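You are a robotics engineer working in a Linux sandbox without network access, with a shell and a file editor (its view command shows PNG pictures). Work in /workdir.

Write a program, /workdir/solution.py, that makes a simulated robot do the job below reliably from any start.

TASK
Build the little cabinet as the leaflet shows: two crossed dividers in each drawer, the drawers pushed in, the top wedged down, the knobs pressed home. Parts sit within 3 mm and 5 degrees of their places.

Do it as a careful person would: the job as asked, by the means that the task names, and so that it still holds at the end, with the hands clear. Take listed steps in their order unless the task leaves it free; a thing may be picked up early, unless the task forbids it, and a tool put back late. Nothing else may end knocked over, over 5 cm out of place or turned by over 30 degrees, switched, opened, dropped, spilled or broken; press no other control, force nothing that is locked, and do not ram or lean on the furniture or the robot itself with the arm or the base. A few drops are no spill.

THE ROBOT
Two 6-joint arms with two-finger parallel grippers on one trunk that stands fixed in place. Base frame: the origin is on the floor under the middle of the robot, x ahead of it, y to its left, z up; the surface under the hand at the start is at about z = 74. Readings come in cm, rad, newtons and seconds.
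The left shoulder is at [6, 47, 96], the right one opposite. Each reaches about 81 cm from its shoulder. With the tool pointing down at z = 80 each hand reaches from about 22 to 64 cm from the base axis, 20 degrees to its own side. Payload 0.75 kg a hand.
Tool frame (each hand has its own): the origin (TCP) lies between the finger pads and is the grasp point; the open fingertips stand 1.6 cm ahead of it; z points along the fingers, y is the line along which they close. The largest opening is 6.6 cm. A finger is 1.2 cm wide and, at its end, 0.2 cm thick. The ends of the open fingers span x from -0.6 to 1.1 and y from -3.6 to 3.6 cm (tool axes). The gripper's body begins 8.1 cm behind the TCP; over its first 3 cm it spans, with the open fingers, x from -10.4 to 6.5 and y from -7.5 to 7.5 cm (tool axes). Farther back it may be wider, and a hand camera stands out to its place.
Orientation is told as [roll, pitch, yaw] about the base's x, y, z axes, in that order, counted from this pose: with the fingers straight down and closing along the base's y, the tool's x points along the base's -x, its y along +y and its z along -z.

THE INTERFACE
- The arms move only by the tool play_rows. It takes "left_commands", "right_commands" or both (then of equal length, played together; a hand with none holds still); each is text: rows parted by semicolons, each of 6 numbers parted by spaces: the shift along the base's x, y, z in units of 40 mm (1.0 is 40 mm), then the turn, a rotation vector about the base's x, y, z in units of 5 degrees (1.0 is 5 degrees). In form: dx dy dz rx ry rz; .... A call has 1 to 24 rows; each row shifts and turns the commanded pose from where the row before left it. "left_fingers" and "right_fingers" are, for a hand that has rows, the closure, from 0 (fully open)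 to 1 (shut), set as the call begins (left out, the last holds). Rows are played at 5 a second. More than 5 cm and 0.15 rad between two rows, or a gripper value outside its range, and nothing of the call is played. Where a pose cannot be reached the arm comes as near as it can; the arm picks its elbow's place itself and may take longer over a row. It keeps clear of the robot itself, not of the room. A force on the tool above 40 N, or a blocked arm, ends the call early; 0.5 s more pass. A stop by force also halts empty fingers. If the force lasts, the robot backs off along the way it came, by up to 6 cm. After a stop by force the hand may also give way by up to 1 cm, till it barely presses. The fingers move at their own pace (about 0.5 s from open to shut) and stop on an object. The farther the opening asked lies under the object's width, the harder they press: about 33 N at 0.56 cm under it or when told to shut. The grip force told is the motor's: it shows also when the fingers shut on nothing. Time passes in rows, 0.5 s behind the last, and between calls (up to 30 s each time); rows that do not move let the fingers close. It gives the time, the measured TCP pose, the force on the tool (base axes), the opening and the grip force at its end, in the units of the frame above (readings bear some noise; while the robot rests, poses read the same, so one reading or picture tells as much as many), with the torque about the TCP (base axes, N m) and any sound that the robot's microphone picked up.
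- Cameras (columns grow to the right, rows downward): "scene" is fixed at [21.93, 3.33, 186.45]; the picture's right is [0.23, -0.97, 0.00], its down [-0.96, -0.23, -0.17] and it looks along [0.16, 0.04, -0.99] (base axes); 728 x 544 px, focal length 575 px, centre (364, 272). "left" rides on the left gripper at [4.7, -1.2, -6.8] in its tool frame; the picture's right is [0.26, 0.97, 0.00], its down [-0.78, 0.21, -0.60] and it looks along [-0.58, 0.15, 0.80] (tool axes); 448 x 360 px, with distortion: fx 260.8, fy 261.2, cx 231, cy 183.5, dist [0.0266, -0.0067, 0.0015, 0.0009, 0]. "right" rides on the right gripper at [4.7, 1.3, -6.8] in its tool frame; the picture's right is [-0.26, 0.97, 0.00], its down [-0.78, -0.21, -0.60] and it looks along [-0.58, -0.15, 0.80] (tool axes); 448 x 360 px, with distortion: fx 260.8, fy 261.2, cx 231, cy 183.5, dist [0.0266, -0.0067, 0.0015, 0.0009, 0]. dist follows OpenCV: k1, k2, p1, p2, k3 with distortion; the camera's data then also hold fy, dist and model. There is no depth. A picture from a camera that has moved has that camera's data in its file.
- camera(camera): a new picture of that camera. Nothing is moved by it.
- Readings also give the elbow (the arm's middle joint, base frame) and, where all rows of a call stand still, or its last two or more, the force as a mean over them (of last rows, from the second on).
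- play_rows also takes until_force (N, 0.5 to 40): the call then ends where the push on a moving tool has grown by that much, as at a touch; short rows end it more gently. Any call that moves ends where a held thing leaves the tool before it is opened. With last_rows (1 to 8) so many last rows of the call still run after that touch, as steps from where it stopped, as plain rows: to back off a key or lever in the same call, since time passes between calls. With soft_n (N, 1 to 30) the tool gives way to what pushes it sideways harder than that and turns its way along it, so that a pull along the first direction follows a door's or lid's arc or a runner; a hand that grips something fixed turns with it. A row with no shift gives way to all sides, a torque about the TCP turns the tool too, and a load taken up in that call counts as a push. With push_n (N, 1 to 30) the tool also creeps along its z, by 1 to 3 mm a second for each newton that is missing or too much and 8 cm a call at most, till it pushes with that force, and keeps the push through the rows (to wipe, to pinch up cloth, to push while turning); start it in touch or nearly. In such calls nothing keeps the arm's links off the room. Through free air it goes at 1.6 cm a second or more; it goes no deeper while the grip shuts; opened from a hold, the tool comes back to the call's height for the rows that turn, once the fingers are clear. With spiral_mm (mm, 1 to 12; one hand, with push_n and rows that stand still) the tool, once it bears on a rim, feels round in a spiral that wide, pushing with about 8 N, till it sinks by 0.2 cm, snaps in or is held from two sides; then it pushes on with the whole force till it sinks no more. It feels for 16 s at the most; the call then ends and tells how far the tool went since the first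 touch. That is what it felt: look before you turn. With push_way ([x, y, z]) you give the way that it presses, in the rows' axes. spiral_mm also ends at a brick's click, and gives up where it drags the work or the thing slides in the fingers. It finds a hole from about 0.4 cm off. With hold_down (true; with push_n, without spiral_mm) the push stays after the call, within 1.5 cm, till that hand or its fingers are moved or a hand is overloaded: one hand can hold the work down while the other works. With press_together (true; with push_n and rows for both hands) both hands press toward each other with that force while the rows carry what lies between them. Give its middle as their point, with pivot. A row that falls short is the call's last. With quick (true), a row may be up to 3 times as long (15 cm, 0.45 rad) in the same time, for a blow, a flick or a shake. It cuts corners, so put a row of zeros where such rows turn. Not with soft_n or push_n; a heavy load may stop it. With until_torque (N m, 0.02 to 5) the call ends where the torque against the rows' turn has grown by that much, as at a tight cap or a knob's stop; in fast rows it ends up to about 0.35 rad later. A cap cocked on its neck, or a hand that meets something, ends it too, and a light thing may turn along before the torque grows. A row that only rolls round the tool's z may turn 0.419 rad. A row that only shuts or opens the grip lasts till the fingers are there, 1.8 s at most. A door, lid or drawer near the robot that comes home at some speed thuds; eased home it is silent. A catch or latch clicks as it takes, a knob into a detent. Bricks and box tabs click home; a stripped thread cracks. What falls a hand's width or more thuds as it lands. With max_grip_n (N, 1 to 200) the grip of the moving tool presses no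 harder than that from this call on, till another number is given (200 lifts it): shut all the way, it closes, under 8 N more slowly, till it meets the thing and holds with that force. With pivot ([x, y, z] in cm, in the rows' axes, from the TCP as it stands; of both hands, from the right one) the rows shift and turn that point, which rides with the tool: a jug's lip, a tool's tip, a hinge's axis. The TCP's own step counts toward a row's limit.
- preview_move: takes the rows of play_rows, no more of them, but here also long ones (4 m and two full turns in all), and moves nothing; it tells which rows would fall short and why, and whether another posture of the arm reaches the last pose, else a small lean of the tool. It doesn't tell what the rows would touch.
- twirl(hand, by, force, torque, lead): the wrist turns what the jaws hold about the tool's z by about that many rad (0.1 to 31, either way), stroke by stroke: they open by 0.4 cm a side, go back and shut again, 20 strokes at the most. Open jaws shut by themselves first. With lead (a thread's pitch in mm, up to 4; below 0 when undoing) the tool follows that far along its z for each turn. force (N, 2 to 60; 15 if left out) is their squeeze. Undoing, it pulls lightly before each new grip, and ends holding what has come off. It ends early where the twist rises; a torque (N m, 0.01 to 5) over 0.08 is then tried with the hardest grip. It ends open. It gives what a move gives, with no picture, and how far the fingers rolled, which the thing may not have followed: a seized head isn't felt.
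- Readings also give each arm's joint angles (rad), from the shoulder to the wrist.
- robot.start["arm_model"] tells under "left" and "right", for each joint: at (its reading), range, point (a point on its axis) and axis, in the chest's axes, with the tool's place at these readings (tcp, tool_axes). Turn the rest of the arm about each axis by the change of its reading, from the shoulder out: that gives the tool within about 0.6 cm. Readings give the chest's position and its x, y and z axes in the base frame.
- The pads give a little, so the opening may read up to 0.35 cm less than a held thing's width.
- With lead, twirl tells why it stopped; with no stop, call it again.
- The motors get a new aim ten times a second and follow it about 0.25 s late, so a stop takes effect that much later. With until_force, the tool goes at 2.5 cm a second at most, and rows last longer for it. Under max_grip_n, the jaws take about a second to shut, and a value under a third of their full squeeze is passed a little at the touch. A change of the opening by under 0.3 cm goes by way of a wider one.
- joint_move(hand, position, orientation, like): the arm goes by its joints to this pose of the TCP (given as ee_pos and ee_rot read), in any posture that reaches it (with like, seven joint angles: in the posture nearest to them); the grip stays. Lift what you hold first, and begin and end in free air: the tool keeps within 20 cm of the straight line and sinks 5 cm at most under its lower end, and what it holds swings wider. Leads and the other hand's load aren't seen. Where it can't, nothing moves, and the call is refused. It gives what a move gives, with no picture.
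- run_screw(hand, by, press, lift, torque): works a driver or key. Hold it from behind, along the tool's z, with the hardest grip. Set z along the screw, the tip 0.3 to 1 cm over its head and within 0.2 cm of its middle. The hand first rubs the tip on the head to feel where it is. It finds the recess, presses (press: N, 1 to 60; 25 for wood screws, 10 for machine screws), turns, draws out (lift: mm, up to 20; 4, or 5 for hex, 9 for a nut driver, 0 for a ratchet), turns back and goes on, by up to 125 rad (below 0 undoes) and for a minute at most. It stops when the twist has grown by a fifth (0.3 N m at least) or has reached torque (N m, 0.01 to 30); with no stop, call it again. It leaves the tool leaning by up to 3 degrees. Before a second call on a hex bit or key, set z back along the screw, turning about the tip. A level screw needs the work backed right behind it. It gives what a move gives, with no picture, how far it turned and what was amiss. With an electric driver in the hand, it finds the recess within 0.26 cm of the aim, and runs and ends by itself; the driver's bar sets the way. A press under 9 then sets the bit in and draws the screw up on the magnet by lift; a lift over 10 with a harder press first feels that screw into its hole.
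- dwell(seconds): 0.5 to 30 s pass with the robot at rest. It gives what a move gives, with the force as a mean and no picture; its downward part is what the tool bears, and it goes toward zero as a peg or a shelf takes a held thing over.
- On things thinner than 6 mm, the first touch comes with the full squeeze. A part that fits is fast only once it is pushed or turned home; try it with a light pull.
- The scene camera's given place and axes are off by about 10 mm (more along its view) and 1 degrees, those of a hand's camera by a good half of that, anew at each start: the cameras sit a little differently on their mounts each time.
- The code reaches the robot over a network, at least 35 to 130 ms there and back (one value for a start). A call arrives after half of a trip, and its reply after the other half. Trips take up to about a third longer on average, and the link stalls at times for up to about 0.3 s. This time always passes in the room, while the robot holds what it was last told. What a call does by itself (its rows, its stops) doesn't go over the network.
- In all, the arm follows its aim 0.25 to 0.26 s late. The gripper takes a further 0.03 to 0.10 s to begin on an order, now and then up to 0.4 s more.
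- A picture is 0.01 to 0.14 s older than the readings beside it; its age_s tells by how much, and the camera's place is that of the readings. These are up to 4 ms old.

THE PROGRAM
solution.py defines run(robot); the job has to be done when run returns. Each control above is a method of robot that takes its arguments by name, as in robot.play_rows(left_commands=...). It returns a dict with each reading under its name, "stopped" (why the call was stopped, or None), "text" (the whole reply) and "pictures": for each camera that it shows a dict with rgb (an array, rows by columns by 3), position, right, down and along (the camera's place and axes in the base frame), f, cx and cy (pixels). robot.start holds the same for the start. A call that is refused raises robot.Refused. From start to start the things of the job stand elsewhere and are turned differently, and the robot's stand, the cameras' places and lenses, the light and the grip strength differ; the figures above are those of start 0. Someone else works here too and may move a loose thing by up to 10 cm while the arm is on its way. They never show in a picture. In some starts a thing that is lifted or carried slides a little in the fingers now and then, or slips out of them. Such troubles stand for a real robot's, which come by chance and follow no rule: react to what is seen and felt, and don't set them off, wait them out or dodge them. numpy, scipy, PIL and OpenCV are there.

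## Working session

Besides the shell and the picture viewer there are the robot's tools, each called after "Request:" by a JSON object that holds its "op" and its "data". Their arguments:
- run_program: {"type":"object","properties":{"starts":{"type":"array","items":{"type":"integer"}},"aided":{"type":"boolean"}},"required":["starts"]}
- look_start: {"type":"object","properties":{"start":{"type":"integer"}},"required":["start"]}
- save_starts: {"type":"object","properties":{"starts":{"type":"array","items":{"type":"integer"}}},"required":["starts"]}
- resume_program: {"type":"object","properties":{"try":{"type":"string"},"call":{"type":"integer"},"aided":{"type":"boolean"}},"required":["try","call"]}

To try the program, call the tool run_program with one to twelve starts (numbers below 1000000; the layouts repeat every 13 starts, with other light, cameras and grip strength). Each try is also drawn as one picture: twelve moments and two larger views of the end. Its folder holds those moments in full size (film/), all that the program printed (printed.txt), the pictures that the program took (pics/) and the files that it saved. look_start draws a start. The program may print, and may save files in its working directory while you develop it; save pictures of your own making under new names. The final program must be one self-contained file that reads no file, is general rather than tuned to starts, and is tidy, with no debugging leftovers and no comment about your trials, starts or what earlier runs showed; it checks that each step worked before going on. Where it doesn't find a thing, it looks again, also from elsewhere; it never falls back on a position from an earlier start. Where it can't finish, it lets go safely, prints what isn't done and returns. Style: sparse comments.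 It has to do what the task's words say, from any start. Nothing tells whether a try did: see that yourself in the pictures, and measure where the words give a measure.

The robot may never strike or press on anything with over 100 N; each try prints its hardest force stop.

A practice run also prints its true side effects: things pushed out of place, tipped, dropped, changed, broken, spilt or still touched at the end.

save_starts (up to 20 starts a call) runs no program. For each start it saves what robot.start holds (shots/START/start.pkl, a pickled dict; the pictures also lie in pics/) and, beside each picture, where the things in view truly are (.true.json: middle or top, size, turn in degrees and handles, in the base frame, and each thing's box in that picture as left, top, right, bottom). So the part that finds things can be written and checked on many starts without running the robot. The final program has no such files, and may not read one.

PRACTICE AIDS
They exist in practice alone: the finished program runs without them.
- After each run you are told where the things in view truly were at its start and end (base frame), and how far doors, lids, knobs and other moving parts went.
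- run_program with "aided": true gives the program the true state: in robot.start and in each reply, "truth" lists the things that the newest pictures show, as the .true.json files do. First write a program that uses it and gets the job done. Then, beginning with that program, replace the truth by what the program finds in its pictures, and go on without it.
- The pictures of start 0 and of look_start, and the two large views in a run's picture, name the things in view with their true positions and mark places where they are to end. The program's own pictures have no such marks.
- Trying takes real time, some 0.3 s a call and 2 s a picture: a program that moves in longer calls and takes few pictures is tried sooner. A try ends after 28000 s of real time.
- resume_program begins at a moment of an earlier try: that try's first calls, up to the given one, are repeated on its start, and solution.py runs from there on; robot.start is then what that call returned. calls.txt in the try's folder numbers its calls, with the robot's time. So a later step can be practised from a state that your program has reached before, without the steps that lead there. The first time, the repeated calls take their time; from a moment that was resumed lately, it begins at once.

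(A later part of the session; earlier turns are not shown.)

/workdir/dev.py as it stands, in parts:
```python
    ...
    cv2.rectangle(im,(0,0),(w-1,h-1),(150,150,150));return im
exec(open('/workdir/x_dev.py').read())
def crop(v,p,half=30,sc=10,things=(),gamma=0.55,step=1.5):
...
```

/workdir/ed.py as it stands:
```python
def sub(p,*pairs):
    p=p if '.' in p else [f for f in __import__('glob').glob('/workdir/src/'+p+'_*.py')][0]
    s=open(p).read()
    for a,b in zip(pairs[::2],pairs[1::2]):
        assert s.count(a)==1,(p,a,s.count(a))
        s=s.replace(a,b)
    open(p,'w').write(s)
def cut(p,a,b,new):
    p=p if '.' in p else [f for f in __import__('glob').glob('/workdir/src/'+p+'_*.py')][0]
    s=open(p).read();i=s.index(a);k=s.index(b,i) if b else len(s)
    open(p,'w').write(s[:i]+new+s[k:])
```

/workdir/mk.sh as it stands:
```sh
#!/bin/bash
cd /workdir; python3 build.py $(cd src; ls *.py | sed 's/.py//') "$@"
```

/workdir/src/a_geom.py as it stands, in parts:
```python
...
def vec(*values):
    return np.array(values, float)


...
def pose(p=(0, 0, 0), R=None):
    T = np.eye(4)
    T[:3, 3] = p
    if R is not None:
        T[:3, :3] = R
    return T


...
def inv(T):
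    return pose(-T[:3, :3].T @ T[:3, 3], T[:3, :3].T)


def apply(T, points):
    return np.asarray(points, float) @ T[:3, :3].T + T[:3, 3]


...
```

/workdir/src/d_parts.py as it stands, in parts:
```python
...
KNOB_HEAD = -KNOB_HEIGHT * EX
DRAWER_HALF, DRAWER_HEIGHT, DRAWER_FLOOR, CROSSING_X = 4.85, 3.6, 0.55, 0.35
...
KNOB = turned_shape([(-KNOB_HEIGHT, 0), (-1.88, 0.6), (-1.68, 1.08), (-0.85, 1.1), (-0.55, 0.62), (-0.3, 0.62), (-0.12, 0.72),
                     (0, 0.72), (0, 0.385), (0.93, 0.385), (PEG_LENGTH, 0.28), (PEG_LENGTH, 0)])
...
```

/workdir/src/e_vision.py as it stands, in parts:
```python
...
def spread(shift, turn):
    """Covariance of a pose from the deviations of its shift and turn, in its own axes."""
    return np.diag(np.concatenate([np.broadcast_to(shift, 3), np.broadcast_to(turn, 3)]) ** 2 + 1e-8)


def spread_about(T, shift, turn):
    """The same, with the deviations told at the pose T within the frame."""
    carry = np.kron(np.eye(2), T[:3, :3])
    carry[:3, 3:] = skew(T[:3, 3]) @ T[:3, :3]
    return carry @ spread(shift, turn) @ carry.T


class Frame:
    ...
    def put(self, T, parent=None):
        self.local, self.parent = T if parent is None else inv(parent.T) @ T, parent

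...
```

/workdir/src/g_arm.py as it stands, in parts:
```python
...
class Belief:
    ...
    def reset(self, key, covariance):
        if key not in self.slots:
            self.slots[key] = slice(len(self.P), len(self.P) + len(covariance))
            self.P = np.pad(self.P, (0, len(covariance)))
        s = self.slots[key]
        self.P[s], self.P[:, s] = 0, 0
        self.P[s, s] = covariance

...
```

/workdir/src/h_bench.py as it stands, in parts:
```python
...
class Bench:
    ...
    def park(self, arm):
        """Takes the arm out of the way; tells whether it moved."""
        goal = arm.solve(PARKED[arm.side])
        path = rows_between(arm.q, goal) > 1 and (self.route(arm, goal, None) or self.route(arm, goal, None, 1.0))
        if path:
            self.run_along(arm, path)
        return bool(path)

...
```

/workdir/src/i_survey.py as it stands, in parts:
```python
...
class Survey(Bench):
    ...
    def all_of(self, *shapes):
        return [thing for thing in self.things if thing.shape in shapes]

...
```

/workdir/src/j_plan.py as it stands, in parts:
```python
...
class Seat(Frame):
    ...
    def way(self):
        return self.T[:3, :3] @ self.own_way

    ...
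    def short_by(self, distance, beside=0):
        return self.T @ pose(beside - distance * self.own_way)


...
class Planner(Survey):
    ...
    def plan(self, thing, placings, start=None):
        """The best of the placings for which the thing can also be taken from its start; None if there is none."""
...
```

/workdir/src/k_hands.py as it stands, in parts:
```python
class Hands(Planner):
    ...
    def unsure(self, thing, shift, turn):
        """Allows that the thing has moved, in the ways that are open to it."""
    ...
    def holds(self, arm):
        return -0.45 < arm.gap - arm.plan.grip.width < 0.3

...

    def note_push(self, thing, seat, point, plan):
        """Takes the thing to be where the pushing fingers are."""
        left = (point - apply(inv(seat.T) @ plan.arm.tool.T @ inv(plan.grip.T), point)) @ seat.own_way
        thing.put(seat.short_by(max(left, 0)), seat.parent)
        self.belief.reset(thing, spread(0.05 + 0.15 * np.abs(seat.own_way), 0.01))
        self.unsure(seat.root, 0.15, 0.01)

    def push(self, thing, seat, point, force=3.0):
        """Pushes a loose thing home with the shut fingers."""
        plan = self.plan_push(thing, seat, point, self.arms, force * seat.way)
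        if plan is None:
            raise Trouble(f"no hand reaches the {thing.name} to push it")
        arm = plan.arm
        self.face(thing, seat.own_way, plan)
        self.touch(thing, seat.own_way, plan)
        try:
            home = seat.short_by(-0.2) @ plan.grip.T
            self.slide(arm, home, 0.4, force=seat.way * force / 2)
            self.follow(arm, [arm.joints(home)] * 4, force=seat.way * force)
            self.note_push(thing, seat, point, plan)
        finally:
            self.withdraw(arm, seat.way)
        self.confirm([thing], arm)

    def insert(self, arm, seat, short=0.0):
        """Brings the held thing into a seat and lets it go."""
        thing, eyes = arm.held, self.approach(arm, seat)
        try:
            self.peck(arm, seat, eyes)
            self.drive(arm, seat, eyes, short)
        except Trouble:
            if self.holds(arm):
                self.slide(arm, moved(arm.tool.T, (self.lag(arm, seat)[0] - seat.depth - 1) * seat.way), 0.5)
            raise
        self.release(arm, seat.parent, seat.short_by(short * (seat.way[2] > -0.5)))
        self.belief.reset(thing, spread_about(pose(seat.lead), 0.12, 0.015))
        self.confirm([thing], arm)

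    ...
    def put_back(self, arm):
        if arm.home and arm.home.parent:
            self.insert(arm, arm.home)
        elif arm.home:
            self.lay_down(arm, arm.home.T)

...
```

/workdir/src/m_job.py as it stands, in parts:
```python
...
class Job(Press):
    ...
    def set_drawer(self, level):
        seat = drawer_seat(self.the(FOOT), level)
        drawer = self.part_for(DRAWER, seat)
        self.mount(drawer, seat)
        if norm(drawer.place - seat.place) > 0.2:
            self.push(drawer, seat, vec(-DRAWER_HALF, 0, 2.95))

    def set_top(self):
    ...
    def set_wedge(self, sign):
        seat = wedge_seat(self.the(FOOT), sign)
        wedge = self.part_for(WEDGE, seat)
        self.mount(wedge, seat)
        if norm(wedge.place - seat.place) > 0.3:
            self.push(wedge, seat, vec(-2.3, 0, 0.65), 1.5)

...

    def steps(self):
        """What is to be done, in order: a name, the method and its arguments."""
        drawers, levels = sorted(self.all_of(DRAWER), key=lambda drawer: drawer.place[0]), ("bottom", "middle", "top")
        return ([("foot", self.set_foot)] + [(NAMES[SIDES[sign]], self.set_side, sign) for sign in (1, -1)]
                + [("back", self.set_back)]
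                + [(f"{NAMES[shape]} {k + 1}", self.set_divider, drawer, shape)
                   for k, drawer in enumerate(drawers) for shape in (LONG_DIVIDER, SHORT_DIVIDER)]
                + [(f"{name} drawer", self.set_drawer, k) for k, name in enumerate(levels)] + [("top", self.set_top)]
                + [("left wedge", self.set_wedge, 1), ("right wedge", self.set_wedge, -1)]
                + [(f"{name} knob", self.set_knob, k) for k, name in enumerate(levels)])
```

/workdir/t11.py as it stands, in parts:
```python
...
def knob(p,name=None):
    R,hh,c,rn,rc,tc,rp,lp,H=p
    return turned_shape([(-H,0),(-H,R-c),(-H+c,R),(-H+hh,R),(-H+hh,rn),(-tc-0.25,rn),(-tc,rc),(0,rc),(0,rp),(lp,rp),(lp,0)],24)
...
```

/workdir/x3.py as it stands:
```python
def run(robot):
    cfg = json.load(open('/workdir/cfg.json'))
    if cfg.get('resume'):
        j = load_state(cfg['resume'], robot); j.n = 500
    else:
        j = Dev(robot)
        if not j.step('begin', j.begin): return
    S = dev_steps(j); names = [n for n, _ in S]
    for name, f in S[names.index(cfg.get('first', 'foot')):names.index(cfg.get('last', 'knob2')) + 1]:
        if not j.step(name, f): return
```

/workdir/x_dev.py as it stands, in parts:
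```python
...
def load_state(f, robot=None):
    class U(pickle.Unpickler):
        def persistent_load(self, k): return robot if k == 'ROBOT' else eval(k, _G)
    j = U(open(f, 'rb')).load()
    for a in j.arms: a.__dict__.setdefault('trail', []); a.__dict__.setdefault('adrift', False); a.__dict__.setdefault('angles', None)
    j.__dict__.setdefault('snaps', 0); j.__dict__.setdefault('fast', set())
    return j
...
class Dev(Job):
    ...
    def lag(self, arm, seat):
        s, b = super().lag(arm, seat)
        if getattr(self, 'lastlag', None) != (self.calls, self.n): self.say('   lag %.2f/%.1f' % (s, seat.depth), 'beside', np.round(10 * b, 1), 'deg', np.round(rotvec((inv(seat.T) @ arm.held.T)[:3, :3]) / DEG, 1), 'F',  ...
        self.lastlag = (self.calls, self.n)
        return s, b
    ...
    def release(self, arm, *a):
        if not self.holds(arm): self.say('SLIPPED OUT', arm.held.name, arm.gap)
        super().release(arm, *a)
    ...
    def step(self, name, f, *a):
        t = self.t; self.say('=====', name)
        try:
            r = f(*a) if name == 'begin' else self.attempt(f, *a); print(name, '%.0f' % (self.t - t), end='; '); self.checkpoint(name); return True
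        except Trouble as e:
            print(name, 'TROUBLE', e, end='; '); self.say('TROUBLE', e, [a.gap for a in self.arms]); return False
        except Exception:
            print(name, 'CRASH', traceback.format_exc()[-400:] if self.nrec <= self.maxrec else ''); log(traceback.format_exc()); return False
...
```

```bash
cd /workdir && cat > e1.py <<'EOF'
from ed import *
sub('k','''    def note_push(self, thing, seat, point, plan):
        """Takes the thing to be where the pushing fingers are."""
        left = (point - apply(inv(seat.T) @ plan.arm.tool.T @ inv(plan.grip.T), point)) @ seat.own_way
        thing.put(seat.short_by(max(left, 0)), seat.parent)
        self.belief.reset(thing, spread(0.05 + 0.15 * np.abs(seat.own_way), 0.01))
        self.unsure(seat.root, 0.15, 0.01)
''','''    def seated(self, thing, seat, short=0.0):
        """Takes the thing to be in its seat, about so far from home."""
        thing.put(seat.short_by(max(short, 0)), seat.parent)
        self.belief.reset(thing, spread_about(pose(seat.lead), 0.08 + 0.12 * np.abs(seat.own_way), 0.015))
''','''            self.note_push(thing, seat, point, plan)
''','''            self.seated(thing, seat, (point - apply(inv(seat.T) @ arm.tool.T @ inv(plan.grip.T), point)) @ seat.own_way)
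            self.unsure(seat.root, 0.15, 0.01)
''','''        self.release(arm, seat.parent, seat.short_by(short * (seat.way[2] > -0.5)))
        self.belief.reset(thing, spread_about(pose(seat.lead), 0.12, 0.015))
''','''        left = self.lag(arm, seat)[0] if seat.way[2] > -0.5 else 0.0
        self.release(arm, seat.parent, thing.T)
        self.seated(thing, seat, left)
''')
sub('m','''            self.push(drawer, seat, vec(-DRAWER_HALF, 0, 2.95))
''','''            knobs = [knob for knob in self.all_of(KNOB) if knob.parent is drawer]
            self.push(drawer, seat, apply(knobs[0].local, KNOB_HEAD) if knobs else vec(-DRAWER_HALF, 0, 2.95))
''','''    def steps(self):
''','''    def look_over(self):
        """Looks at all that is loose in the finished cabinet, and pushes home what has crept."""
        for level in range(3):
            self.set_drawer(level)
        for sign in (1, -1):
            self.set_wedge(sign)

    def leave(self):
        """Puts down what the hands hold and takes them out of the way."""
        for arm in self.arms:
            with contextlib.suppress(Trouble):
                if arm.held and self.holds(arm):
                    self.put_back(arm)
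            with contextlib.suppress(Trouble):
                self.park(arm)

    def steps(self):
''','''for k, name in enumerate(levels)])
''','''for k, name in enumerate(levels)] + [("last check", self.look_over)])
''')
sub('x_dev.py',"a.__dict__.setdefault('angles', None)","a.__dict__.setdefault('angles', None); a.__dict__.setdefault('force', np.zeros(3))")
sub('x3.py',"cfg.get('last', 'knob2')","cfg.get('last', 'check')", "        if not j.step(name, f): return\n","        if not j.step(name, f): break\n    if cfg.get('last', 'check') == 'check': j.leave()\n")
EOF
python3 e1.py && ./mk.sh x_dev.py x3.py && cat dev.py | head -30 && echo '{"resume":"/workdir/runs/030_start2/cp_0569_wedge-1.pkl","first":"knob0","last":"check"}' > cfg.json && timeout 400 python3 -u mock.py 2 | tail -30
```

```text
2559 lines
import pickle,json,glob,sys,os,time
import numpy as np
np.set_printoptions(precision=3,suppress=True,linewidth=170)
for _f in sorted(glob.glob('/workdir/src/*.py')):
    exec(compile(open(_f).read(),_f,'exec'))
def loadpic(f):
    f=f.replace('.png','')
    p=json.load(open(f+'.json'));p['rgb']=cv2.imread(f+'.png')[:,:,::-1].copy();return p
def start(s): return pickle.load(open(f'/workdir/shots/{s}/start.pkl','rb'))
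def truth(s):
    seen={}
    for c in ['scene','left','right']:
        for t in json.load(open(f'/workdir/shots/{s}/pics/000_{c}.true.json'))['things']: seen[(t['name'],tuple(t['centre']))]=t
    return [seen[k] for k in sorted(seen)]
def draw(v,shown,things=None,sc=1.4,step=4,col=(255,0,0)):
    im=cv2.resize(np.ascontiguousarray(v.rgb[:,:,::-1]),None,fx=sc,fy=sc,interpolation=cv2.INTER_CUBIC)
    o=Outline(v,shown,shown if things is None else things,(),step)
    for p in (o.pixels+0.5)*sc-0.5: cv2.circle(im,(int(p[0]*16),int(p[1]*16)),10,col,-1,cv2.LINE_AA,4)
    return im[::-1,::-1].copy() if v.size[0]<500 else im
def grid(ims,cols,out='/workdir/v/a.png'):
    ims=list(ims)
    while len(ims)%cols: ims.append(ims[0]*0)
    cv2.imwrite(out,np.vstack([np.hstack(ims[i:i+cols]) for i in range(0,len(ims),cols)]))
def label(im,t):
    cv2.putText(im,str(t),(5,18),0,0.5,(0,255,255),1);return im
def true_world(s):
    W=[];tr=truth(s)
    for t in tr:
        x,y,z=t['centre'];a=(t['yaw']+90)*DEG;n=t['name']
        if n=='cabinet foot': W.append(Frame(flat(x,y,76.2,a),None,FOOT,'foot'))
   sideR cpu 1.7 sim 32
     back right cost 2.20 lean 60 short 0.0 tip [ 0.  -2.1 11.6] z [ 0.   0.9 -0.5] x [-0.   0.5  0.9]
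     back left cost 1.12 lean 30 short 0.7 tip [ 0.  -0.5 11.2] z [ 0.  -0.5 -0.9] x [ 0.  -0.9  0.5]
   back cpu 4.6 sim 79
     long divider left cost 0.76 lean 0 short 0.0 tip [ 0.  -1.5  1.4] z [ 0.  0. -1.] x [-0.  1.  0.]
   div0l cpu 1.2 sim 29
     short divider left cost 0.76 lean 0 short 0.0 tip [ 0.  -1.8  1.4] z [ 0.  0. -1.] x [-0.  1.  0.]
   div0s cpu 1.0 sim 27
     long divider left cost 0.76 lean 0 short 0.0 tip [0.  1.5 1.4] z [ 0.  0. -1.] x [ 0. -1.  0.]
   div1l cpu 0.8 sim 32
     short divider left cost 0.76 lean 0 short 0.0 tip [ 0.  -1.8  1.4] z [ 0.  0. -1.] x [-0.  1.  0.]
   div1s cpu 0.8 sim 28
     long divider left cost 1.21 lean 10 short 0.0 tip [0.  1.3 1.4] z [ 0.  -0.2 -1. ] x [ 0.  -1.   0.2]
   div2l cpu 0.6 sim 25
     short divider left cost 1.10 lean 0 short 0.0 tip [0.  1.8 1.4] z [ 0.  0. -1.] x [-0.  1.  0.]
   div2s cpu 0.4 sim 26
     drawer left cost 2.88 lean 0 short 4.3 tip [-4.  -1.9  1.6] z [ 0.  0. -1.] x [-0.  1.  0.]
    push drawer left cost 0.98 lean 60 short 0.0 tip [-5.1  0.   2.5] z [ 0.9  0.  -0.5] x [-0.5 -0.  -0.9]
   drawer0 cpu 2.2 sim 58
     drawer left cost 1.56 lean 0 short 2.0 tip [-4.   1.9  1.6] z [ 0.  0. -1.] x [ 0. -1.  0.]
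    push drawer left cost 0.75 lean 60 short 0.0 tip [-5.1  0.   2.5] z [ 0.9  0.  -0.5] x [-0.5 -0.  -0.9]
   drawer1 cpu 1.7 sim 47
     drawer left cost 0.53 lean 10 short 0.0 tip [-4.   1.7  1.6] z [ 0.  -0.2 -1. ] x [ 0.  -1.   0.2]
   drawer2 cpu 1.5 sim 34
     top right cost 1.03 lean 40 short 0.0 tip [0.  0.8 2.4] z [ 0.   0.6 -0.8] x [-0.   0.8  0.6]
   top cpu 0.5 sim 38
     wedge left cost 1.56 lean 27 short 0.0 tip [-1.5  0.   0.5] z [ 0.5  0.  -0.9] x [ 0.9 -0.   0.5]
   wedge1 cpu 0.5 sim 31
  !! wedge-1 no grip brings the wedge to its place
2 site [44.  7.] 0 sim 560 cpu 42 wedge:l3.0 foot:l1.2 lefts:l1.8 right:r0.7 back:r2.2 back:l1.1 longd:l0.8 short:l0.8 longd:l0.8 short:l0.8 longd:l1.2 short:l1.1 drawe:l2.9 pushd:l1.0 drawe:l1.6 pushd:l0.7 drawe:l0.5 top:r1.0 wedge:l1.6
```

Request:
{"op": "resume_program", "data": {"try": "030_start2", "call": 569}}

```text
start 2: the program ran to its end; ended at 1617 s after 476 calls; force stops 0; side effects: none; picture: runs/033_start2/film.png
truly, at the start (base frame, cm): cabinet foot middle [45.1, 6.9, 75.1], turned -82.0 degrees; cabinet side middle [51.3, -7.9, 83.7], turned -90.0 degrees; cabinet side middle [51.3, -14.1, 83.7], turned -90.0 degrees; cabinet back middle [51.3, -19.7, 81.0], turned 0.0 degrees; cabinet top middle [34.2, -15.9, 76.0], turned -87.0 degrees; tusk wedge middle [62.3, -24.1, 74.6], turned 17.0 degrees; tusk wedge middle [62.6, 10.8, 74.6], turned -61.0 degrees; drawer box middle [31.8, 26.3, 75.8], turned -81.0 degrees; long divider middle [30.6, 44.0, 76.1], turned -90.0 degrees; short divider middle [35.0, 44.0, 76.1], turned -90.0 degrees; drawer box middle [44.8, 25.9, 75.8], turned -86.0 degrees; long divider middle [39.6, 44.0, 76.1], turned -90.0 degrees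; short divider middle [44.0, 44.0, 76.1], turned -90.0 degrees; drawer box middle [60.5, 27.6, 75.8], turned -91.0 degrees; long divider middle [48.6, 44.0, 76.1], turned -90.0 degrees; drawer knob middle [51.2, -41.8, 75.5], turned -105.0 degrees
truly, at the end (base frame, cm): cabinet foot middle [42.8, 7.0, 75.1], turned -93.0 degrees; cabinet side middle [43.2, 13.9, 83.7], turned -93.0 degrees; cabinet side middle [42.6, 0.1, 83.7], turned -92.0 degrees; cabinet top middle [42.8, 7.0, 91.2], turned -93.0 degrees; tusk wedge middle [42.6, -0.5, 91.0], turned -94.0 degrees; tusk wedge middle [43.2, 14.5, 91.0], turned 88.0 degrees; drawer box middle [42.4, 7.0, 78.0], turned -93.0 degrees; drawer box middle [42.4, 7.0, 82.6], turned -93.0 degrees; drawer box middle [41.6, 7.0, 87.2], turned -91.0 degrees; drawer knob middle [51.7, -41.6, 75.5], turned -104.0 degrees; drawer knob middle [37.1, 7.2, 78.2], turned 89.0 degrees; drawer knob middle [37.0, 7.2, 82.8], turned -95.0 degrees; small frame middle [35.3, -83.0, 76.3], turned -90.0 degrees
(the knob does not enter) (the knob does not enter) knob0 328; knob1 155; (the knob does not enter) (the foot is not where it was) (the foot is not where it was) knob2 CRASH
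```

```bash
cd /workdir && cut -c1-190 runs/033_start2/log.txt | head -150
```

```text
  882 c569  ===== knob0
  882 c570   look 501S 0.1s 
  886 c572   look 502R 0.0s 
  886 c572   look 503R 0.0s 
  886 c572  GRASP knob right cost 3.12 lean 35 short 0.0 tip [-0.9   0.08 -0.3 ] z [ 0.82  0.15 -0.55] x [-0.57  0.21 -0.79]
  892 c574   look 504R 0.1s 
  898 c579    closed gap 2.05 grip 31.4 off mm [ 1.45 -0.   -0.11]
  900 c581   look 505R 0.0s knob 0.90(0.5)
  900 c581     in hand mm [ 2.07 -0.01 -1.36] deg [-0.02 -0.17 -0.04] gap 2.05 knob 
  921 c587   look 506R 0.1s left_sid 0.70(0.6) knob 0.97(0.5)
  921 c587     in hand mm [ 2.1   0.02 -1.44] deg [ 0.08 -0.06  0.02] gap 2.05 knob 
  923 c589   look 507R 0.1s 
  928 c591   look 508L 0.1s knob 0.37(0.1)
  928 c591   look 509L 0.2s knob 0.76(1.6)
  934 c598   look 510LR 0.4s drawer 0.81(1.6) drawer 0.81(1.0) drawer 0.86(1.0) top 0.66(1.1) foot 0.74(1.1) left_sid 0.79(1.0) right_si 0.59(0.8) knob 0.78(1.1)
  934 c598     lag 0.98/1.1 beside [0.  0.8 0.9] deg [-0.  -1.1  0.2] F [-3.3 -2.2 -1.2] 
  941 c606   look 511LR 0.2s drawer 0.81(0.8) drawer 0.82(0.8) drawer 0.86(0.8) top 0.72(0.9) foot 0.76(0.8) left_sid 0.79(0.8)
  941 c606     lag 0.94/1.1 beside [0.  1.  0.6] deg [0.2 0.1 0.5] F [-3.5  4.8 -0.7] 
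  948 c614   look 512LR 0.2s 
  948 c614     lag 0.97/1.1 beside [0.  0.9 0.7] deg [0.3 0.  0. ] F [-4.2  1.8 -1.7] 
  955 c622   look 513LR 0.2s drawer 0.82(1.2) drawer 0.81(1.1) drawer 0.83(1.1) top 0.70(1.3) foot 0.76(1.3) left_sid 0.79(1.2) right_si 0.62(0.9)
  955 c622     lag 0.97/1.1 beside [0.  1.1 0.7] deg [ 0.5 -0.2  0.2] F [-3.6  4.6 -3.2] 
  960 c628   look 514LR 0.2s drawer 0.82(0.8) drawer 0.86(0.8) top 0.71(0.9) foot 0.75(0.9) left_sid 0.78(0.8)
  960 c628     lag 0.95/1.1 beside [0.  0.4 0.6] deg [0.2 0.2 0.3] F [-2.8  3.4 -1. ] 
  966 c634   look 515LR 0.1s 
  966 c634     lag 0.97/1.1 beside [0.  1.  0.6] deg [0.1 0.2 0.2] F [-4.2  1.5 -1.6] 
  971 c640   look 516LR 0.2s drawer 0.79(1.0) drawer 0.82(0.9) drawer 0.89(0.9) top 0.65(1.0) foot 0.76(1.0) left_sid 0.79(0.9)
  971 c640     lag 0.99/1.1 beside [0.  0.8 0.7] deg [0.1 0.1 0.3] F [-3.   0.7 -1.4] 
  976 c646   look 517LR 0.2s drawer 0.84(0.4) drawer 0.87(0.4) top 0.65(0.4) foot 0.77(0.4) left_sid 0.77(0.4)
  976 c646     lag 1.00/1.1 beside [0.  0.6 0.6] deg [0.2 0.1 0.3] F [-2.6  0.6 -1.9] 
  978 c647     lag 1.51/1.1 beside [ 0.  -0.1  0.4] deg [ 0.4  0.1 -0.1] F [ 2.2  6.2 -4.1] 
  979 c648  RECOVER False the knob does not enter [6.6, 2.05]
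  984 c650   look 518S 0.1s wedge 0.72(0.8)
  985 c652   look 519R 0.1s drawer 0.16(0.4) left_sid 0.50(0.4) right_si 0.41(0.3)
  985 c652     in hand mm [ 2.21  0.02 -1.69] deg [0.69 0.07 0.7 ] gap 2.05 knob 
  987 c654   look 520R 0.1s drawer 0.44(0.2) right_si 0.42(0.2)
  987 c654   look 521R 0.4s drawer 0.64(2.4) right_si 0.43(0.1)
  992 c656   look 522L 0.2s drawer 0.48(3.2)
  992 c656   look 523L 0.3s 
  999 c663   look 524LR 0.5s drawer 0.83(2.3) drawer 0.82(3.2) drawer 0.89(3.2) top 0.66(3.7) foot 0.75(3.7) left_sid 0.75(3.4) right_si 0.67(2.2)
  999 c663     lag 0.97/1.1 beside [0.  3.9 0.4] deg [ 0.7 -0.3  0.7] F [-4.6  0.3 -0.8] 
 1006 c671   look 525LR 0.2s knob 0.84(0.8)
 1006 c671     lag 1.00/1.1 beside [0.  3.  0.7] deg [0.3 1.8 0.7] F [-3.4  1.8  0.1] 
 1012 c679   look 526LR 0.2s right_si 0.67(0.5)
 1012 c679     lag 1.00/1.1 beside [0.  1.6 0.8] deg [ 0.2  0.2 -0.2] F [-4.6 -3.2  1.3] 
 1019 c687   look 527LR 0.1s 
 1019 c687     lag 1.03/1.1 beside [0.  1.8 1. ] deg [0.3 0.1 0.1] F [-4.9  1.1 -1.2] 
 1026 c695   look 528LR 0.2s 
 1026 c695     lag 0.98/1.1 beside [0.  3.  0.8] deg [ 0.3 -0.2  0.1] F [-4.2  2.4 -1.5] 
 1033 c703   look 529LR 0.2s 
 1033 c703     lag 0.98/1.1 beside [0.  2.5 0.3] deg [0.2 0.4 0.4] F [-3.4  4.3 -2. ] 
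 1038 c709   look 530LR 0.3s 
 1038 c709     lag 0.99/1.1 beside [0.  1.8 0.7] deg [0.1 1.5 0.7] F [-3.7  2.5 -1.4] 
 1044 c716   look 531LR 0.4s drawer 0.80(1.1) drawer 0.83(0.7) drawer 0.89(0.7) top 0.65(0.8) foot 0.77(0.8) right_si 0.69(0.8)
 1044 c716     lag 1.02/1.1 beside [0.  2.2 1. ] deg [0.1 0.8 0.5] F [-2.2  4.6 -1.5] 
 1046 c717     lag 1.56/1.1 beside [0.  0.1 0.1] deg [-0.1  0.7  0.3] F [ 2.2  5.8 -3.4] 
 1047 c718  RECOVER True the knob does not enter [6.6, 2.05]
 1062 c722   look 532R 0.0s 
 1062 c722     in hand SLID mm [ 2.95 -0.02 -2.09] deg [1.61 6.27 1.33] gap 2.05 knob 
 1072 c731   look 533R 0.1s knob 0.94(1.8)
 1077 c733   look 534S 0.1s drawer 0.46(0.1) wedge 0.79(0.4)
 1081 c735   look 535R 0.0s 
 1081 c735   look 536R 0.0s 
 1081 c735  GRASP knob right cost 3.17 lean 35 short 0.0 tip [-0.9   0.08 -0.3 ] z [ 0.82  0.15 -0.55] x [-0.57  0.21 -0.79]
 1088 c737   look 537R 0.1s 
 1091 c739    closed gap 2.07 grip 30.9 off mm [-0.38 -0.    0.11]
 1093 c741   look 538R 0.0s 
 1093 c741     in hand mm [ 0.94  0.   -0.24] deg [ 0.02 -0.34  0.02] gap 2.07 knob 
 1107 c745   look 539R 0.1s drawer 0.26(0.1)
 1107 c745     in hand mm [ 0.97  0.02 -0.34] deg [ 0.12 -0.26  0.09] gap 2.07 knob 
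 1108 c747   look 540R 0.1s 
 1117 c750   look 541L 0.1s drawer 0.48(0.1)
 1117 c750   look 542L 0.2s drawer 0.57(1.8)
 1123 c757   look 543LR 0.5s drawer 0.76(5.4) drawer 0.85(0.5) drawer 0.97(0.5) top 0.87(0.5) foot 0.76(0.5) right_si 0.57(0.5)
 1123 c757     lag 1.00/1.1 beside [ 0. -2.  0.] deg [-0.6  0.5  2.6] F [-5.9 -0.4 -0.9] 
 1130 c765   look 544LR 0.2s 
 1130 c765     lag 0.78/1.1 beside [0.  0.2 0.7] deg [-0.1 -0.6  0.4] F [-3.   3.1 -0.2] 
 1130 c765  FACE top left cost 0.51 tip [-3.7  -0.17  1.25] z [-0.   -0.26 -0.97] x [ 1. -0. -0.] strength 36
 1139 c768   look 545L 0.2s wedge 0.46(0.1)
 1144 c772  BEAR right strength 15.4
 1145 c773     bear F [-4.1  1.3 -1.3] moved [-0. -0. -0.] other [ 2.5 -1.6 23.1]
 1146 c774     bear F [-5.   1.5 -1.6] moved [0.02 0.   0.01] other [ 2.7 -1.3 21.6]
 1147 c775     bear F [-5.8  0.3 -1.7] moved [ 0.06 -0.01  0.01] other [ 4.5 -1.3 24.1]
 1148 c776     bear F [-7.1  4.  -2.8] moved [ 0.15 -0.    0.04] other [ 5.  -3.4 23.6]
 1149 c777     bear F [-9.3  2.5 -1.5] moved [ 0.18 -0.02  0.03] other [ 5.  -2.6 22.8]
 1150 c778     bear F [-9.7  5.1 -3.4] moved [ 0.2  -0.07  0.05] other [ 8.2 -2.9 24.3]
 1151 c779     bear F [-12.9   1.   -2. ] moved [ 0.24 -0.08  0.06] other [ 5.5  0.2 22.6]
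 1152 c780     bear F [-14.    1.5  -2.1] moved [ 0.26 -0.08  0.03] other [ 8.5 -3.5 23.9]
 1154 c781     bear F [ 2.3  4.9 -1.4] moved [ 0.29 -0.12 -0.01] other [ 1.6 -2.3 24. ]
 1156 c782     lag 0.54/1.1 beside [ 0.  -0.9  0.3] deg [ 0.  -1.4  0.6] F [ 2.2  4.2 -0.7] 
 1160 c786   look 546R 0.4s drawer 0.59(1.3) top 0.42(0.5) long_div 0.35(0.8) knob 0.95(1.6)
 1160 c786  FACE knob left cost 1.23 tip [-2.08  0.   -0.13] z [ 0.71  0.   -0.71] x [ 0. -1. -0.] strength 24
 1181 c791   look 547L 0.1s drawer 0.41(0.1) knob 0.45(0.9)
 1181 c791   look 548L 0.2s drawer 0.41(0.1) knob 0.68(1.0)
 1181 c791  FACE top right cost 3.07 tip [-3.7   0.16  1.29] z [ 0.    0.5  -0.87] x [-1.  0. -0.] strength 25
 1188 c794   look 549R 0.5s drawer 0.40(0.2)
 1196 c800  BEAR left strength 24.4
 1198 c801     bear F [-5.2  0.7  0.4] moved [ 0.02 -0.01 -0.01] other [ 0.6 -2.9 22.8]
 1198 c802     bear F [-8.9  1.6 -0.7] moved [0.05 0.01 0.03] other [ 5.9  3.6 24.7]
 1200 c803     bear F [-11.7   2.7  -0.5] moved [ 0.06 -0.02  0.07] other [ 5.6  0.9 25.1]
 1201 c804     bear F [-13.6   2.6   0.6] moved [ 0.07 -0.03  0.09] other [ 7.6  2.4 26.4]
 1202 c805     bear F [-15.1   1.3   0.6] moved [ 0.1  -0.05  0.12] other [ 4.9 -3.  23.3]
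 1203 c806     bear F [-18.1   3.   -0.6] moved [0.16 0.   0.15] other [11.4  4.6 25.8]
   !! 807 None ['heard: snap']
 1204 c807     bear F [-18.8  -0.3  -0.3] moved [ 0.5 -0.   0.3] other [11.7  3.9 26.3]
 1205 c808     bear F [-1.3 -1.5 -0.3] moved [ 0.44 -0.09  0.25] other [-1.2 -0.7 24.4]
 1209 c811   look 550L 0.2s drawer 0.48(0.3) knob 0.50(0.8)
 1209 c811  ===== knob1
 1209 c812   look 551S 0.1s 
 1214 c814   look 552R 0.0s 
 1214 c814   look 553R 0.0s 
 1214 c814  GRASP knob right cost 2.65 lean 45 short 0.0 tip [-0.96  0.34 -0.19] z [ 0.71  0.61 -0.35] x [-0.71  0.61 -0.35]
 1221 c816   look 554R 0.0s knob 0.59(0.4)
 1225 c819    closed gap 2.05 grip 31.4 off mm [ 0.22 -0.   -0.11]
 1227 c821   look 555R 0.1s 
 1227 c821     in hand mm [ 0.56  0.08 -1.16] deg [0.02 0.15 0.01] gap 2.05 knob 
 1266 c829   look 556R 0.1s top 0.43(0.3) long_div 0.46(0.3)
 1266 c829     in hand mm [ 0.6   0.13 -1.34] deg [ 0.01  0.2  -0.04] gap 2.01 knob 
 1267 c831   look 557R 0.2s top 0.20(0.2) knob 0.45(0.4)
 1273 c833   look 558L 0.2s wedge 0.33(0.2) knob 0.39(0.1)
 1273 c833   look 559L 0.6s wedge 0.34(0.0) knob 0.70(1.6)
 1279 c840   look 560LR 1.2s long_div 0.36(0.4) wedge 0.39(0.3) knob 0.73(1.0)
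 1279 c840     lag 0.81/1.1 beside [0.  0.9 1.1] deg [ 0.2 -0.8 -1.2] F [-3.5  3.2 -1.8] 
 1279 c840  FACE top left cost 0.42 tip [-3.7  -0.47  1.33] z [-0.   -0.26 -0.97] x [ 0.    0.97 -0.26] strength 36
 1283 c842   look 561L 0.1s 
 1290 c848  BEAR right strength 15.6
 1291 c849     bear F [-5.2 -0.8 -0.4] moved [ 0.01 -0.   -0.  ] other [ 4.3 -1.7 26.2]
 1292 c850     bear F [-6.   0.5 -1.6] moved [ 0.04 -0.03 -0.  ] other [ 4.5 -1.6 26.1]
 1293 c851     bear F [-7.6  0.8 -1.6] moved [ 0.08 -0.07 -0.  ] other [ 6.1 -5.3 25.8]
 1294 c852     bear F [-7.9  1.8 -1.8] moved [ 0.14 -0.09  0.01] other [ 6.  -3.2 24.9]
 1295 c853     bear F [-10.4   0.4  -2.2] moved [ 0.17 -0.09  0.02] other [ 5.5 -0.8 23.4]
 1296 c854     bear F [-11.8  -0.4  -1.2] moved [ 0.22 -0.14  0.02] other [ 5.6 -1.3 22.8]
 1297 c855     bear F [-12.2   1.7  -2.3] moved [ 0.25 -0.15  0.03] other [ 8.9 -3.3 25. ]
 1298 c856     bear F [-14.3   0.1  -0.9] moved [ 0.31 -0.15  0.03] other [ 6.  -1.6 23.3]
 1300 c857     bear F [ 0.2  3.5 -1.1] moved [ 0.32 -0.13  0.03] other [-1.   2.  23.2]
 1302 c858     lag 0.51/1.1 beside [ 0.  -0.9  0.9] deg [ 0.3 -0.9 -1.6] F [ 0.3  2.7 -1.2] 
 1306 c862   look 562R 0.4s knob 0.81(0.9)
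 1306 c862  FACE knob left cost 0.91 tip [-2.04  0.   -0.16] z [ 0.87  0.   -0.5 ] x [ 0. -1. -0.] strength 24
 1337 c870   look 563L 0.2s drawer 0.46(0.3) top 0.39(0.3) knob 0.49(0.2) knob 0.60(0.5)
 1337 c870  FACE top right cost 3.04 tip [-3.7   0.16  1.29] z [ 0.    0.5  -0.87] x [-1.  0. -0.] strength 25
 1344 c873   look 564R 0.1s drawer 0.40(0.1)
 1352 c879  BEAR left strength 24.0
 1353 c880     bear F [-2.6 -0.3 -1.1] moved [ 0.01 -0.01 -0.03] other [ 0.3 -2.3 22.6]
 1354 c881     bear F [-6.5  1.6 -1.4] moved [ 0.03 -0.   -0.03] other [ 0.3 -3.2 22.1]
 1355 c882     bear F [-8.9 -1.2 -1. ] moved [ 0.04  0.01 -0.01] other [ 5.6  0.  23.8]
 1356 c883     bear F [-12.8  -0.8  -0.4] moved [ 0.06 -0.02 -0.01] other [ 9.7  3.9 25.9]
 1357 c884     bear F [-14.3   1.8  -0.9] moved [ 0.08 -0.01  0.01] other [ 7.6  1.8 26.1]
 1358 c885     bear F [-17.1   1.1  -0.7] moved [ 0.15 -0.    0.12] other [11.   3.3 25.3]
   !! 886 None ['heard: snap']
 1359 c886     bear F [-16.9   1.5  -1. ] moved [0.46 0.04 0.22] other [ 8.1 -0.6 23.9]
```

```bash
cd /workdir && cut -c1-190 runs/033_start2/log.txt | sed -n '151,260p'; cat show.py
```

```text
 1360 c887     bear F [-1.  -2.9 -1.1] moved [0.41 0.01 0.17] other [-1.9 -2.  23.5]
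 1364 c890   look 565L 0.5s drawer 0.35(0.5) wedge 0.36(0.5) knob 0.58(0.5) knob 0.51(1.3)
 1364 c890  ===== knob2
 1364 c891   look 566S 0.1s 
 1370 c893   look 567R 0.0s 
 1370 c893   look 568R 0.0s 
 1370 c893  GRASP knob right cost 2.16 lean 45 short 0.0 tip [-0.96  0.1  -0.38] z [ 0.71  0.18 -0.68] x [ 0.71 -0.18  0.68]
 1383 c896   look 569R 0.1s back 0.12(0.1) block 0.44(0.0)
 1388 c899    closed gap 2.06 grip 31.0 off mm [ 0.15  0.   -0.19]
 1389 c901   look 570R 0.1s knob 0.59(0.5)
 1389 c901     in hand SLID mm [ 1.08  0.18 -3.38] deg [-0.35 -2.73  0.43] gap 2.06 knob 
 1413 c907   look 571R 0.2s drawer 0.41(0.1) knob 0.50(0.1)
 1413 c907     in hand SLID mm [ 1.22  0.23 -3.62] deg [-0.31 -3.15  0.4 ] gap 2.06 knob 
 1415 c909   look 572R 0.2s drawer 0.40(0.1)
 1420 c911   look 573L 0.2s knob 0.29(0.1) knob 0.21(0.1)
 1420 c911   look 574L 0.5s knob 0.28(0.0) knob 0.76(2.8)
 1424 c916   look 575LR 1.2s drawer 0.71(1.7) knob 0.23(0.3) knob 0.57(1.8)
 1424 c916     lag 0.90/1.1 beside [0.  1.7 0.5] deg [0.3 2.4 1.6] F [-2.8  2.3 -1.3] 
 1432 c924   look 576LR 1.2s knob 0.27(0.2)
 1432 c924     lag 0.94/1.1 beside [0.  1.8 0.1] deg [-0.   0.9  1.2] F [-2.   3.3 -1.8] 
 1440 c932   look 577LR 1.1s drawer 0.45(0.8) drawer 0.83(0.8) drawer 0.70(0.7) top 0.67(0.8) foot 0.66(0.8) left_sid 0.77(0.6) right_si 0.70(0.8) wedge 0.79(0.6) knob 0.64(0.7) knob 0.20(0.
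 1440 c932     lag 0.94/1.1 beside [0.  1.5 0.7] deg [0.1 0.1 0.6] F [-2.1  7.4 -2.9] 
 1446 c938   look 578LR 0.9s drawer 0.50(0.5) drawer 0.87(0.5) top 0.68(0.5) foot 0.70(0.5) left_sid 0.80(0.5) right_si 0.74(0.4) wedge 0.74(0.5) knob 0.72(0.5) knob 0.26(0.5)
 1446 c938     lag 0.92/1.1 beside [0.  1.8 0.2] deg [-0.   0.   0.9] F [-2.5  4.5 -0.8] 
 1452 c944   look 579LR 1.0s drawer 0.49(0.4) right_si 0.71(0.4) knob 0.33(0.4)
 1452 c944     lag 0.95/1.1 beside [0.  1.2 0.4] deg [0.1 0.1 0.3] F [-3.7  2.  -1. ] 
 1458 c950   look 580LR 0.8s drawer 0.40(0.9) drawer 0.66(0.9) drawer 0.76(1.7) top 0.52(0.9) foot 0.55(0.9) left_sid 0.59(0.9) right_si 0.64(0.8) wedge 0.45(0.9) knob 0.55(0.8) knob 0.17(0.
 1458 c950     lag 0.99/1.1 beside [0.  2.1 2. ] deg [0.1 0.1 0.8] F [-3.1  2.  -0.6] 
 1464 c956   look 581LR 0.9s drawer 0.45(0.4) drawer 0.83(0.4) drawer 0.69(1.2) top 0.69(0.4) foot 0.65(0.5) left_sid 0.65(0.4) right_si 0.68(0.4) wedge 0.62(0.4) knob 0.62(0.4) knob 0.27(0.
 1464 c956     lag 0.93/1.1 beside [0.  2.1 0.8] deg [-0.1  0.2  0.7] F [-3.9  2.6 -0.7] 
 1470 c962   look 582LR 0.8s drawer 0.42(0.4) knob 0.28(0.4)
 1470 c962     lag 0.94/1.1 beside [0.  1.8 0.9] deg [ 0.1 -0.5  0.4] F [-2.7  5.5 -0.9] 
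 1472 c963     lag 1.39/1.1 beside [ 0.  -0.1 -0.6] deg [ 0.2 -0.4  0.2] F [ 1.8  8.  -2.8] 
 1473 c964  RECOVER False the knob does not enter [6.61, 2.05]
 1477 c966   look 583S 0.1s drawer 0.62(0.9) drawer 0.86(0.9) drawer 0.58(0.9) top 0.82(0.9) foot 0.81(0.9) left_sid 0.80(0.9) right_si 0.85(0.9) wedge 0.84(0.8) wedge 0.92(0.9)
 1479 c968   look 584R 0.2s drawer 0.53(1.0) drawer 0.93(1.0) drawer 0.24(1.0) top 0.57(1.1) foot 0.65(1.1) left_sid 0.77(1.1) right_si 0.74(0.8) knob 0.89(0.9)
 1479 c968     in hand SLID mm [ 0.82  0.33 -3.38] deg [ 0.64 -9.49 -0.39] gap 2.05 knob 
 1481 c970   look 585R 0.1s drawer 0.19(0.1)
 1481 c970   look 586R 0.5s drawer 0.92(3.8)
 1488 c973   look 587L 0.2s knob 0.29(0.1)
 1494 c980   look 588LR 1.2s drawer 0.51(0.7) drawer 0.85(0.7) drawer 0.42(2.5) top 0.62(0.7) foot 0.66(0.7) left_sid 0.80(0.7) right_si 0.71(0.6) knob 0.74(0.7) knob 0.20(0.7)
 1494 c980     lag 0.91/1.1 beside [0.  0.6 1.5] deg [ 0.  -0.2  0.4] F [-3.9 -4.4  1. ] 
 1502 c988   look 589LR 1.1s drawer 0.58(0.5) drawer 0.90(0.5) drawer 0.45(1.2) top 0.62(0.5) foot 0.69(0.5) left_sid 0.83(0.5) right_si 0.71(0.5) knob 0.74(0.5) knob 0.30(0.5)
 1502 c988     lag 1.09/1.1 beside [0.  1.1 1.3] deg [-0.3 -0.6  0.3] F [-3.9  1.8 -2.5] 
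 1510 c996   look 590LR 0.7s drawer 0.44(0.0) drawer 0.44(0.0) top 0.37(0.0) foot 0.49(0.0) knob 0.12(0.0)
 1510 c997   look 591S 0.1s drawer 0.68(1.7) drawer 0.85(1.7) drawer 0.81(1.9) top 0.65(1.8) foot 0.68(1.8) left_sid 0.66(1.5) right_si 0.76(1.8) wedge 0.52(1.5) wedge 0.59(1.8)
 1510 c997   look 592LR 0.5s drawer 0.40(0.0) drawer 0.41(0.0) top 0.39(0.0) foot 0.48(0.0) knob 0.19(0.0)
 1510 c997   look 593LR 1.5s drawer 0.38(0.0) drawer 0.47(0.0) top 0.38(0.0) foot 0.48(0.0) knob 0.14(0.0)
 1510 c997   look 594LR 1.6s drawer 0.41(0.0) drawer 0.46(0.0) top 0.43(0.0) foot 0.48(0.0) left_sid 0.48(0.0) knob 0.16(0.0)
 1510 c997     lag 1.04/1.1 beside [0.  2.2 3.2] deg [ 0.4 -0.5  0.1] F [-4.2  4.8 -1.2] 
 1516 c998  RECOVER True the foot is not where it was [6.61, 2.05]
 1526 c1001  look 595R 0.0s knob 0.65(0.5)
 1526 c1001    in hand SLID mm [ 1.02  0.43 -3.82] deg [ 0.77 -8.69 -0.29] gap 2.05 knob 
 1537 c1010  look 596R 0.4s block 0.47(0.0)
 1549 c1014  look 597S 1.5s drawer 0.68(3.3) drawer 0.79(3.3) drawer 0.33(3.3) top 0.85(4.0) foot 0.79(4.0) left_sid 0.77(1.6) right_si 0.81(3.6) wedge 0.72(0.9) wedge 0.85(3.6)
 1554 c1016  look 598R 0.0s 
 1554 c1016  look 599R 0.0s 
 1554 c1016 GRASP knob right cost 2.13 lean 45 short 0.0 tip [-0.96  0.1  -0.38] z [ 0.71  0.18 -0.68] x [ 0.71 -0.18  0.68]
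 1567 c1019  look 600R 0.3s back 0.12(0.1) block 0.47(0.0)
 1573 c1024   closed gap 2.03 grip 31.0 off mm [-0.04 -0.   -1.24]
 1575 c1026  look 601R 0.1s 
 1575 c1026    in hand mm [-1.16  0.19 -2.75] deg [ 0.09  0.34 -0.  ] gap 2.03 knob 
 1585 c1029  look 602R 0.4s drawer 0.41(0.0) drawer 0.23(0.0) left_sid 0.43(0.0)
 1585 c1029    in hand SLID mm [-0.17  0.25 -4.39] deg [ 0.04 -3.71  0.08] gap 2.03 knob 
 1588 c1031  look 603R 0.3s drawer 0.42(0.0) drawer 0.39(0.0) top 0.40(0.0) foot 0.50(0.0) left_sid 0.49(0.0)
 1588 c1032  look 604S 0.1s 
 1588 c1032  look 605R 0.3s drawer 0.42(0.0) drawer 0.38(0.0) top 0.40(0.0)
 1588 c1032  look 606R 0.8s drawer 0.41(0.0) drawer 0.27(0.0) left_sid 0.49(0.0)
 1588 c1032  look 607R 0.7s drawer 0.42(0.0) drawer 0.36(0.0) top 0.40(0.0) foot 0.50(0.0) left_sid 0.48(0.0)
 1588 c1032 RECOVER False the foot is not where it was [6.61, 2.03]
Traceback (most recent call last):
  File "solution.py", line 2533, in step
    r = f(*a) if name == 'begin' else self.attempt(f, *a); print(name, '%.0f' % (self.t - t), end='; '); self.checkpoint(name); return True
                                      ~~~~~~~~~~~~^^^^^^^
  File "solution.py", line 2116, in attempt
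    self.recover(count % 2 == 0)
    ~~~~~~~~~~~~^^^^^^^^^^^^^^^^
  File "solution.py", line 2525, in recover
    if self.nrec > self.maxrec: raise RuntimeError('too many')
                                ^^^^^^^^^^^^^^^^^^^^^^^^^^^^^^
RuntimeError: too many

 1600 c1035  look 608R 0.0s 
 1600 c1035    in hand SLID mm [-0.1   0.32 -4.53] deg [ 0.08 -3.97  0.07] gap 2.03 knob 
 1611 c1044  look 609R 0.6s top 0.62(2.3) foot 0.72(2.3) knob 0.64(3.4)
import sys,cv2,numpy as np,glob
d=sys.argv[1];cols=int(sys.argv[2]);ims=[]
for n in sys.argv[3:]:
    fs=sorted(glob.glob(f'{d}/o{int(n):03d}*.jpg')) if n.isdigit() else sorted(glob.glob(f'{d}/{n}'))
    for f in fs: ims.append(cv2.resize(cv2.imread(f),(627,504)))
while len(ims)%cols: ims.append(ims[0]*0)
cv2.imwrite('/workdir/v/a.png',np.vstack([np.hstack(ims[i:i+cols]) for i in range(0,len(ims),cols)]))
```

```bash
cd /workdir && python3 - <<'EOF'
import cv2,numpy as np
d='runs/033_start2/'
ims=[cv2.imread(d+f) for f in ['o509a.jpg','o510a.jpg','o510b.jpg','o524a.jpg','o524b.jpg','o543a.jpg']]
cv2.imwrite('v/a.png',np.vstack([np.hstack(ims[:3]),np.hstack(ims[3:])]))
EOF
```

```text
(no output)
```

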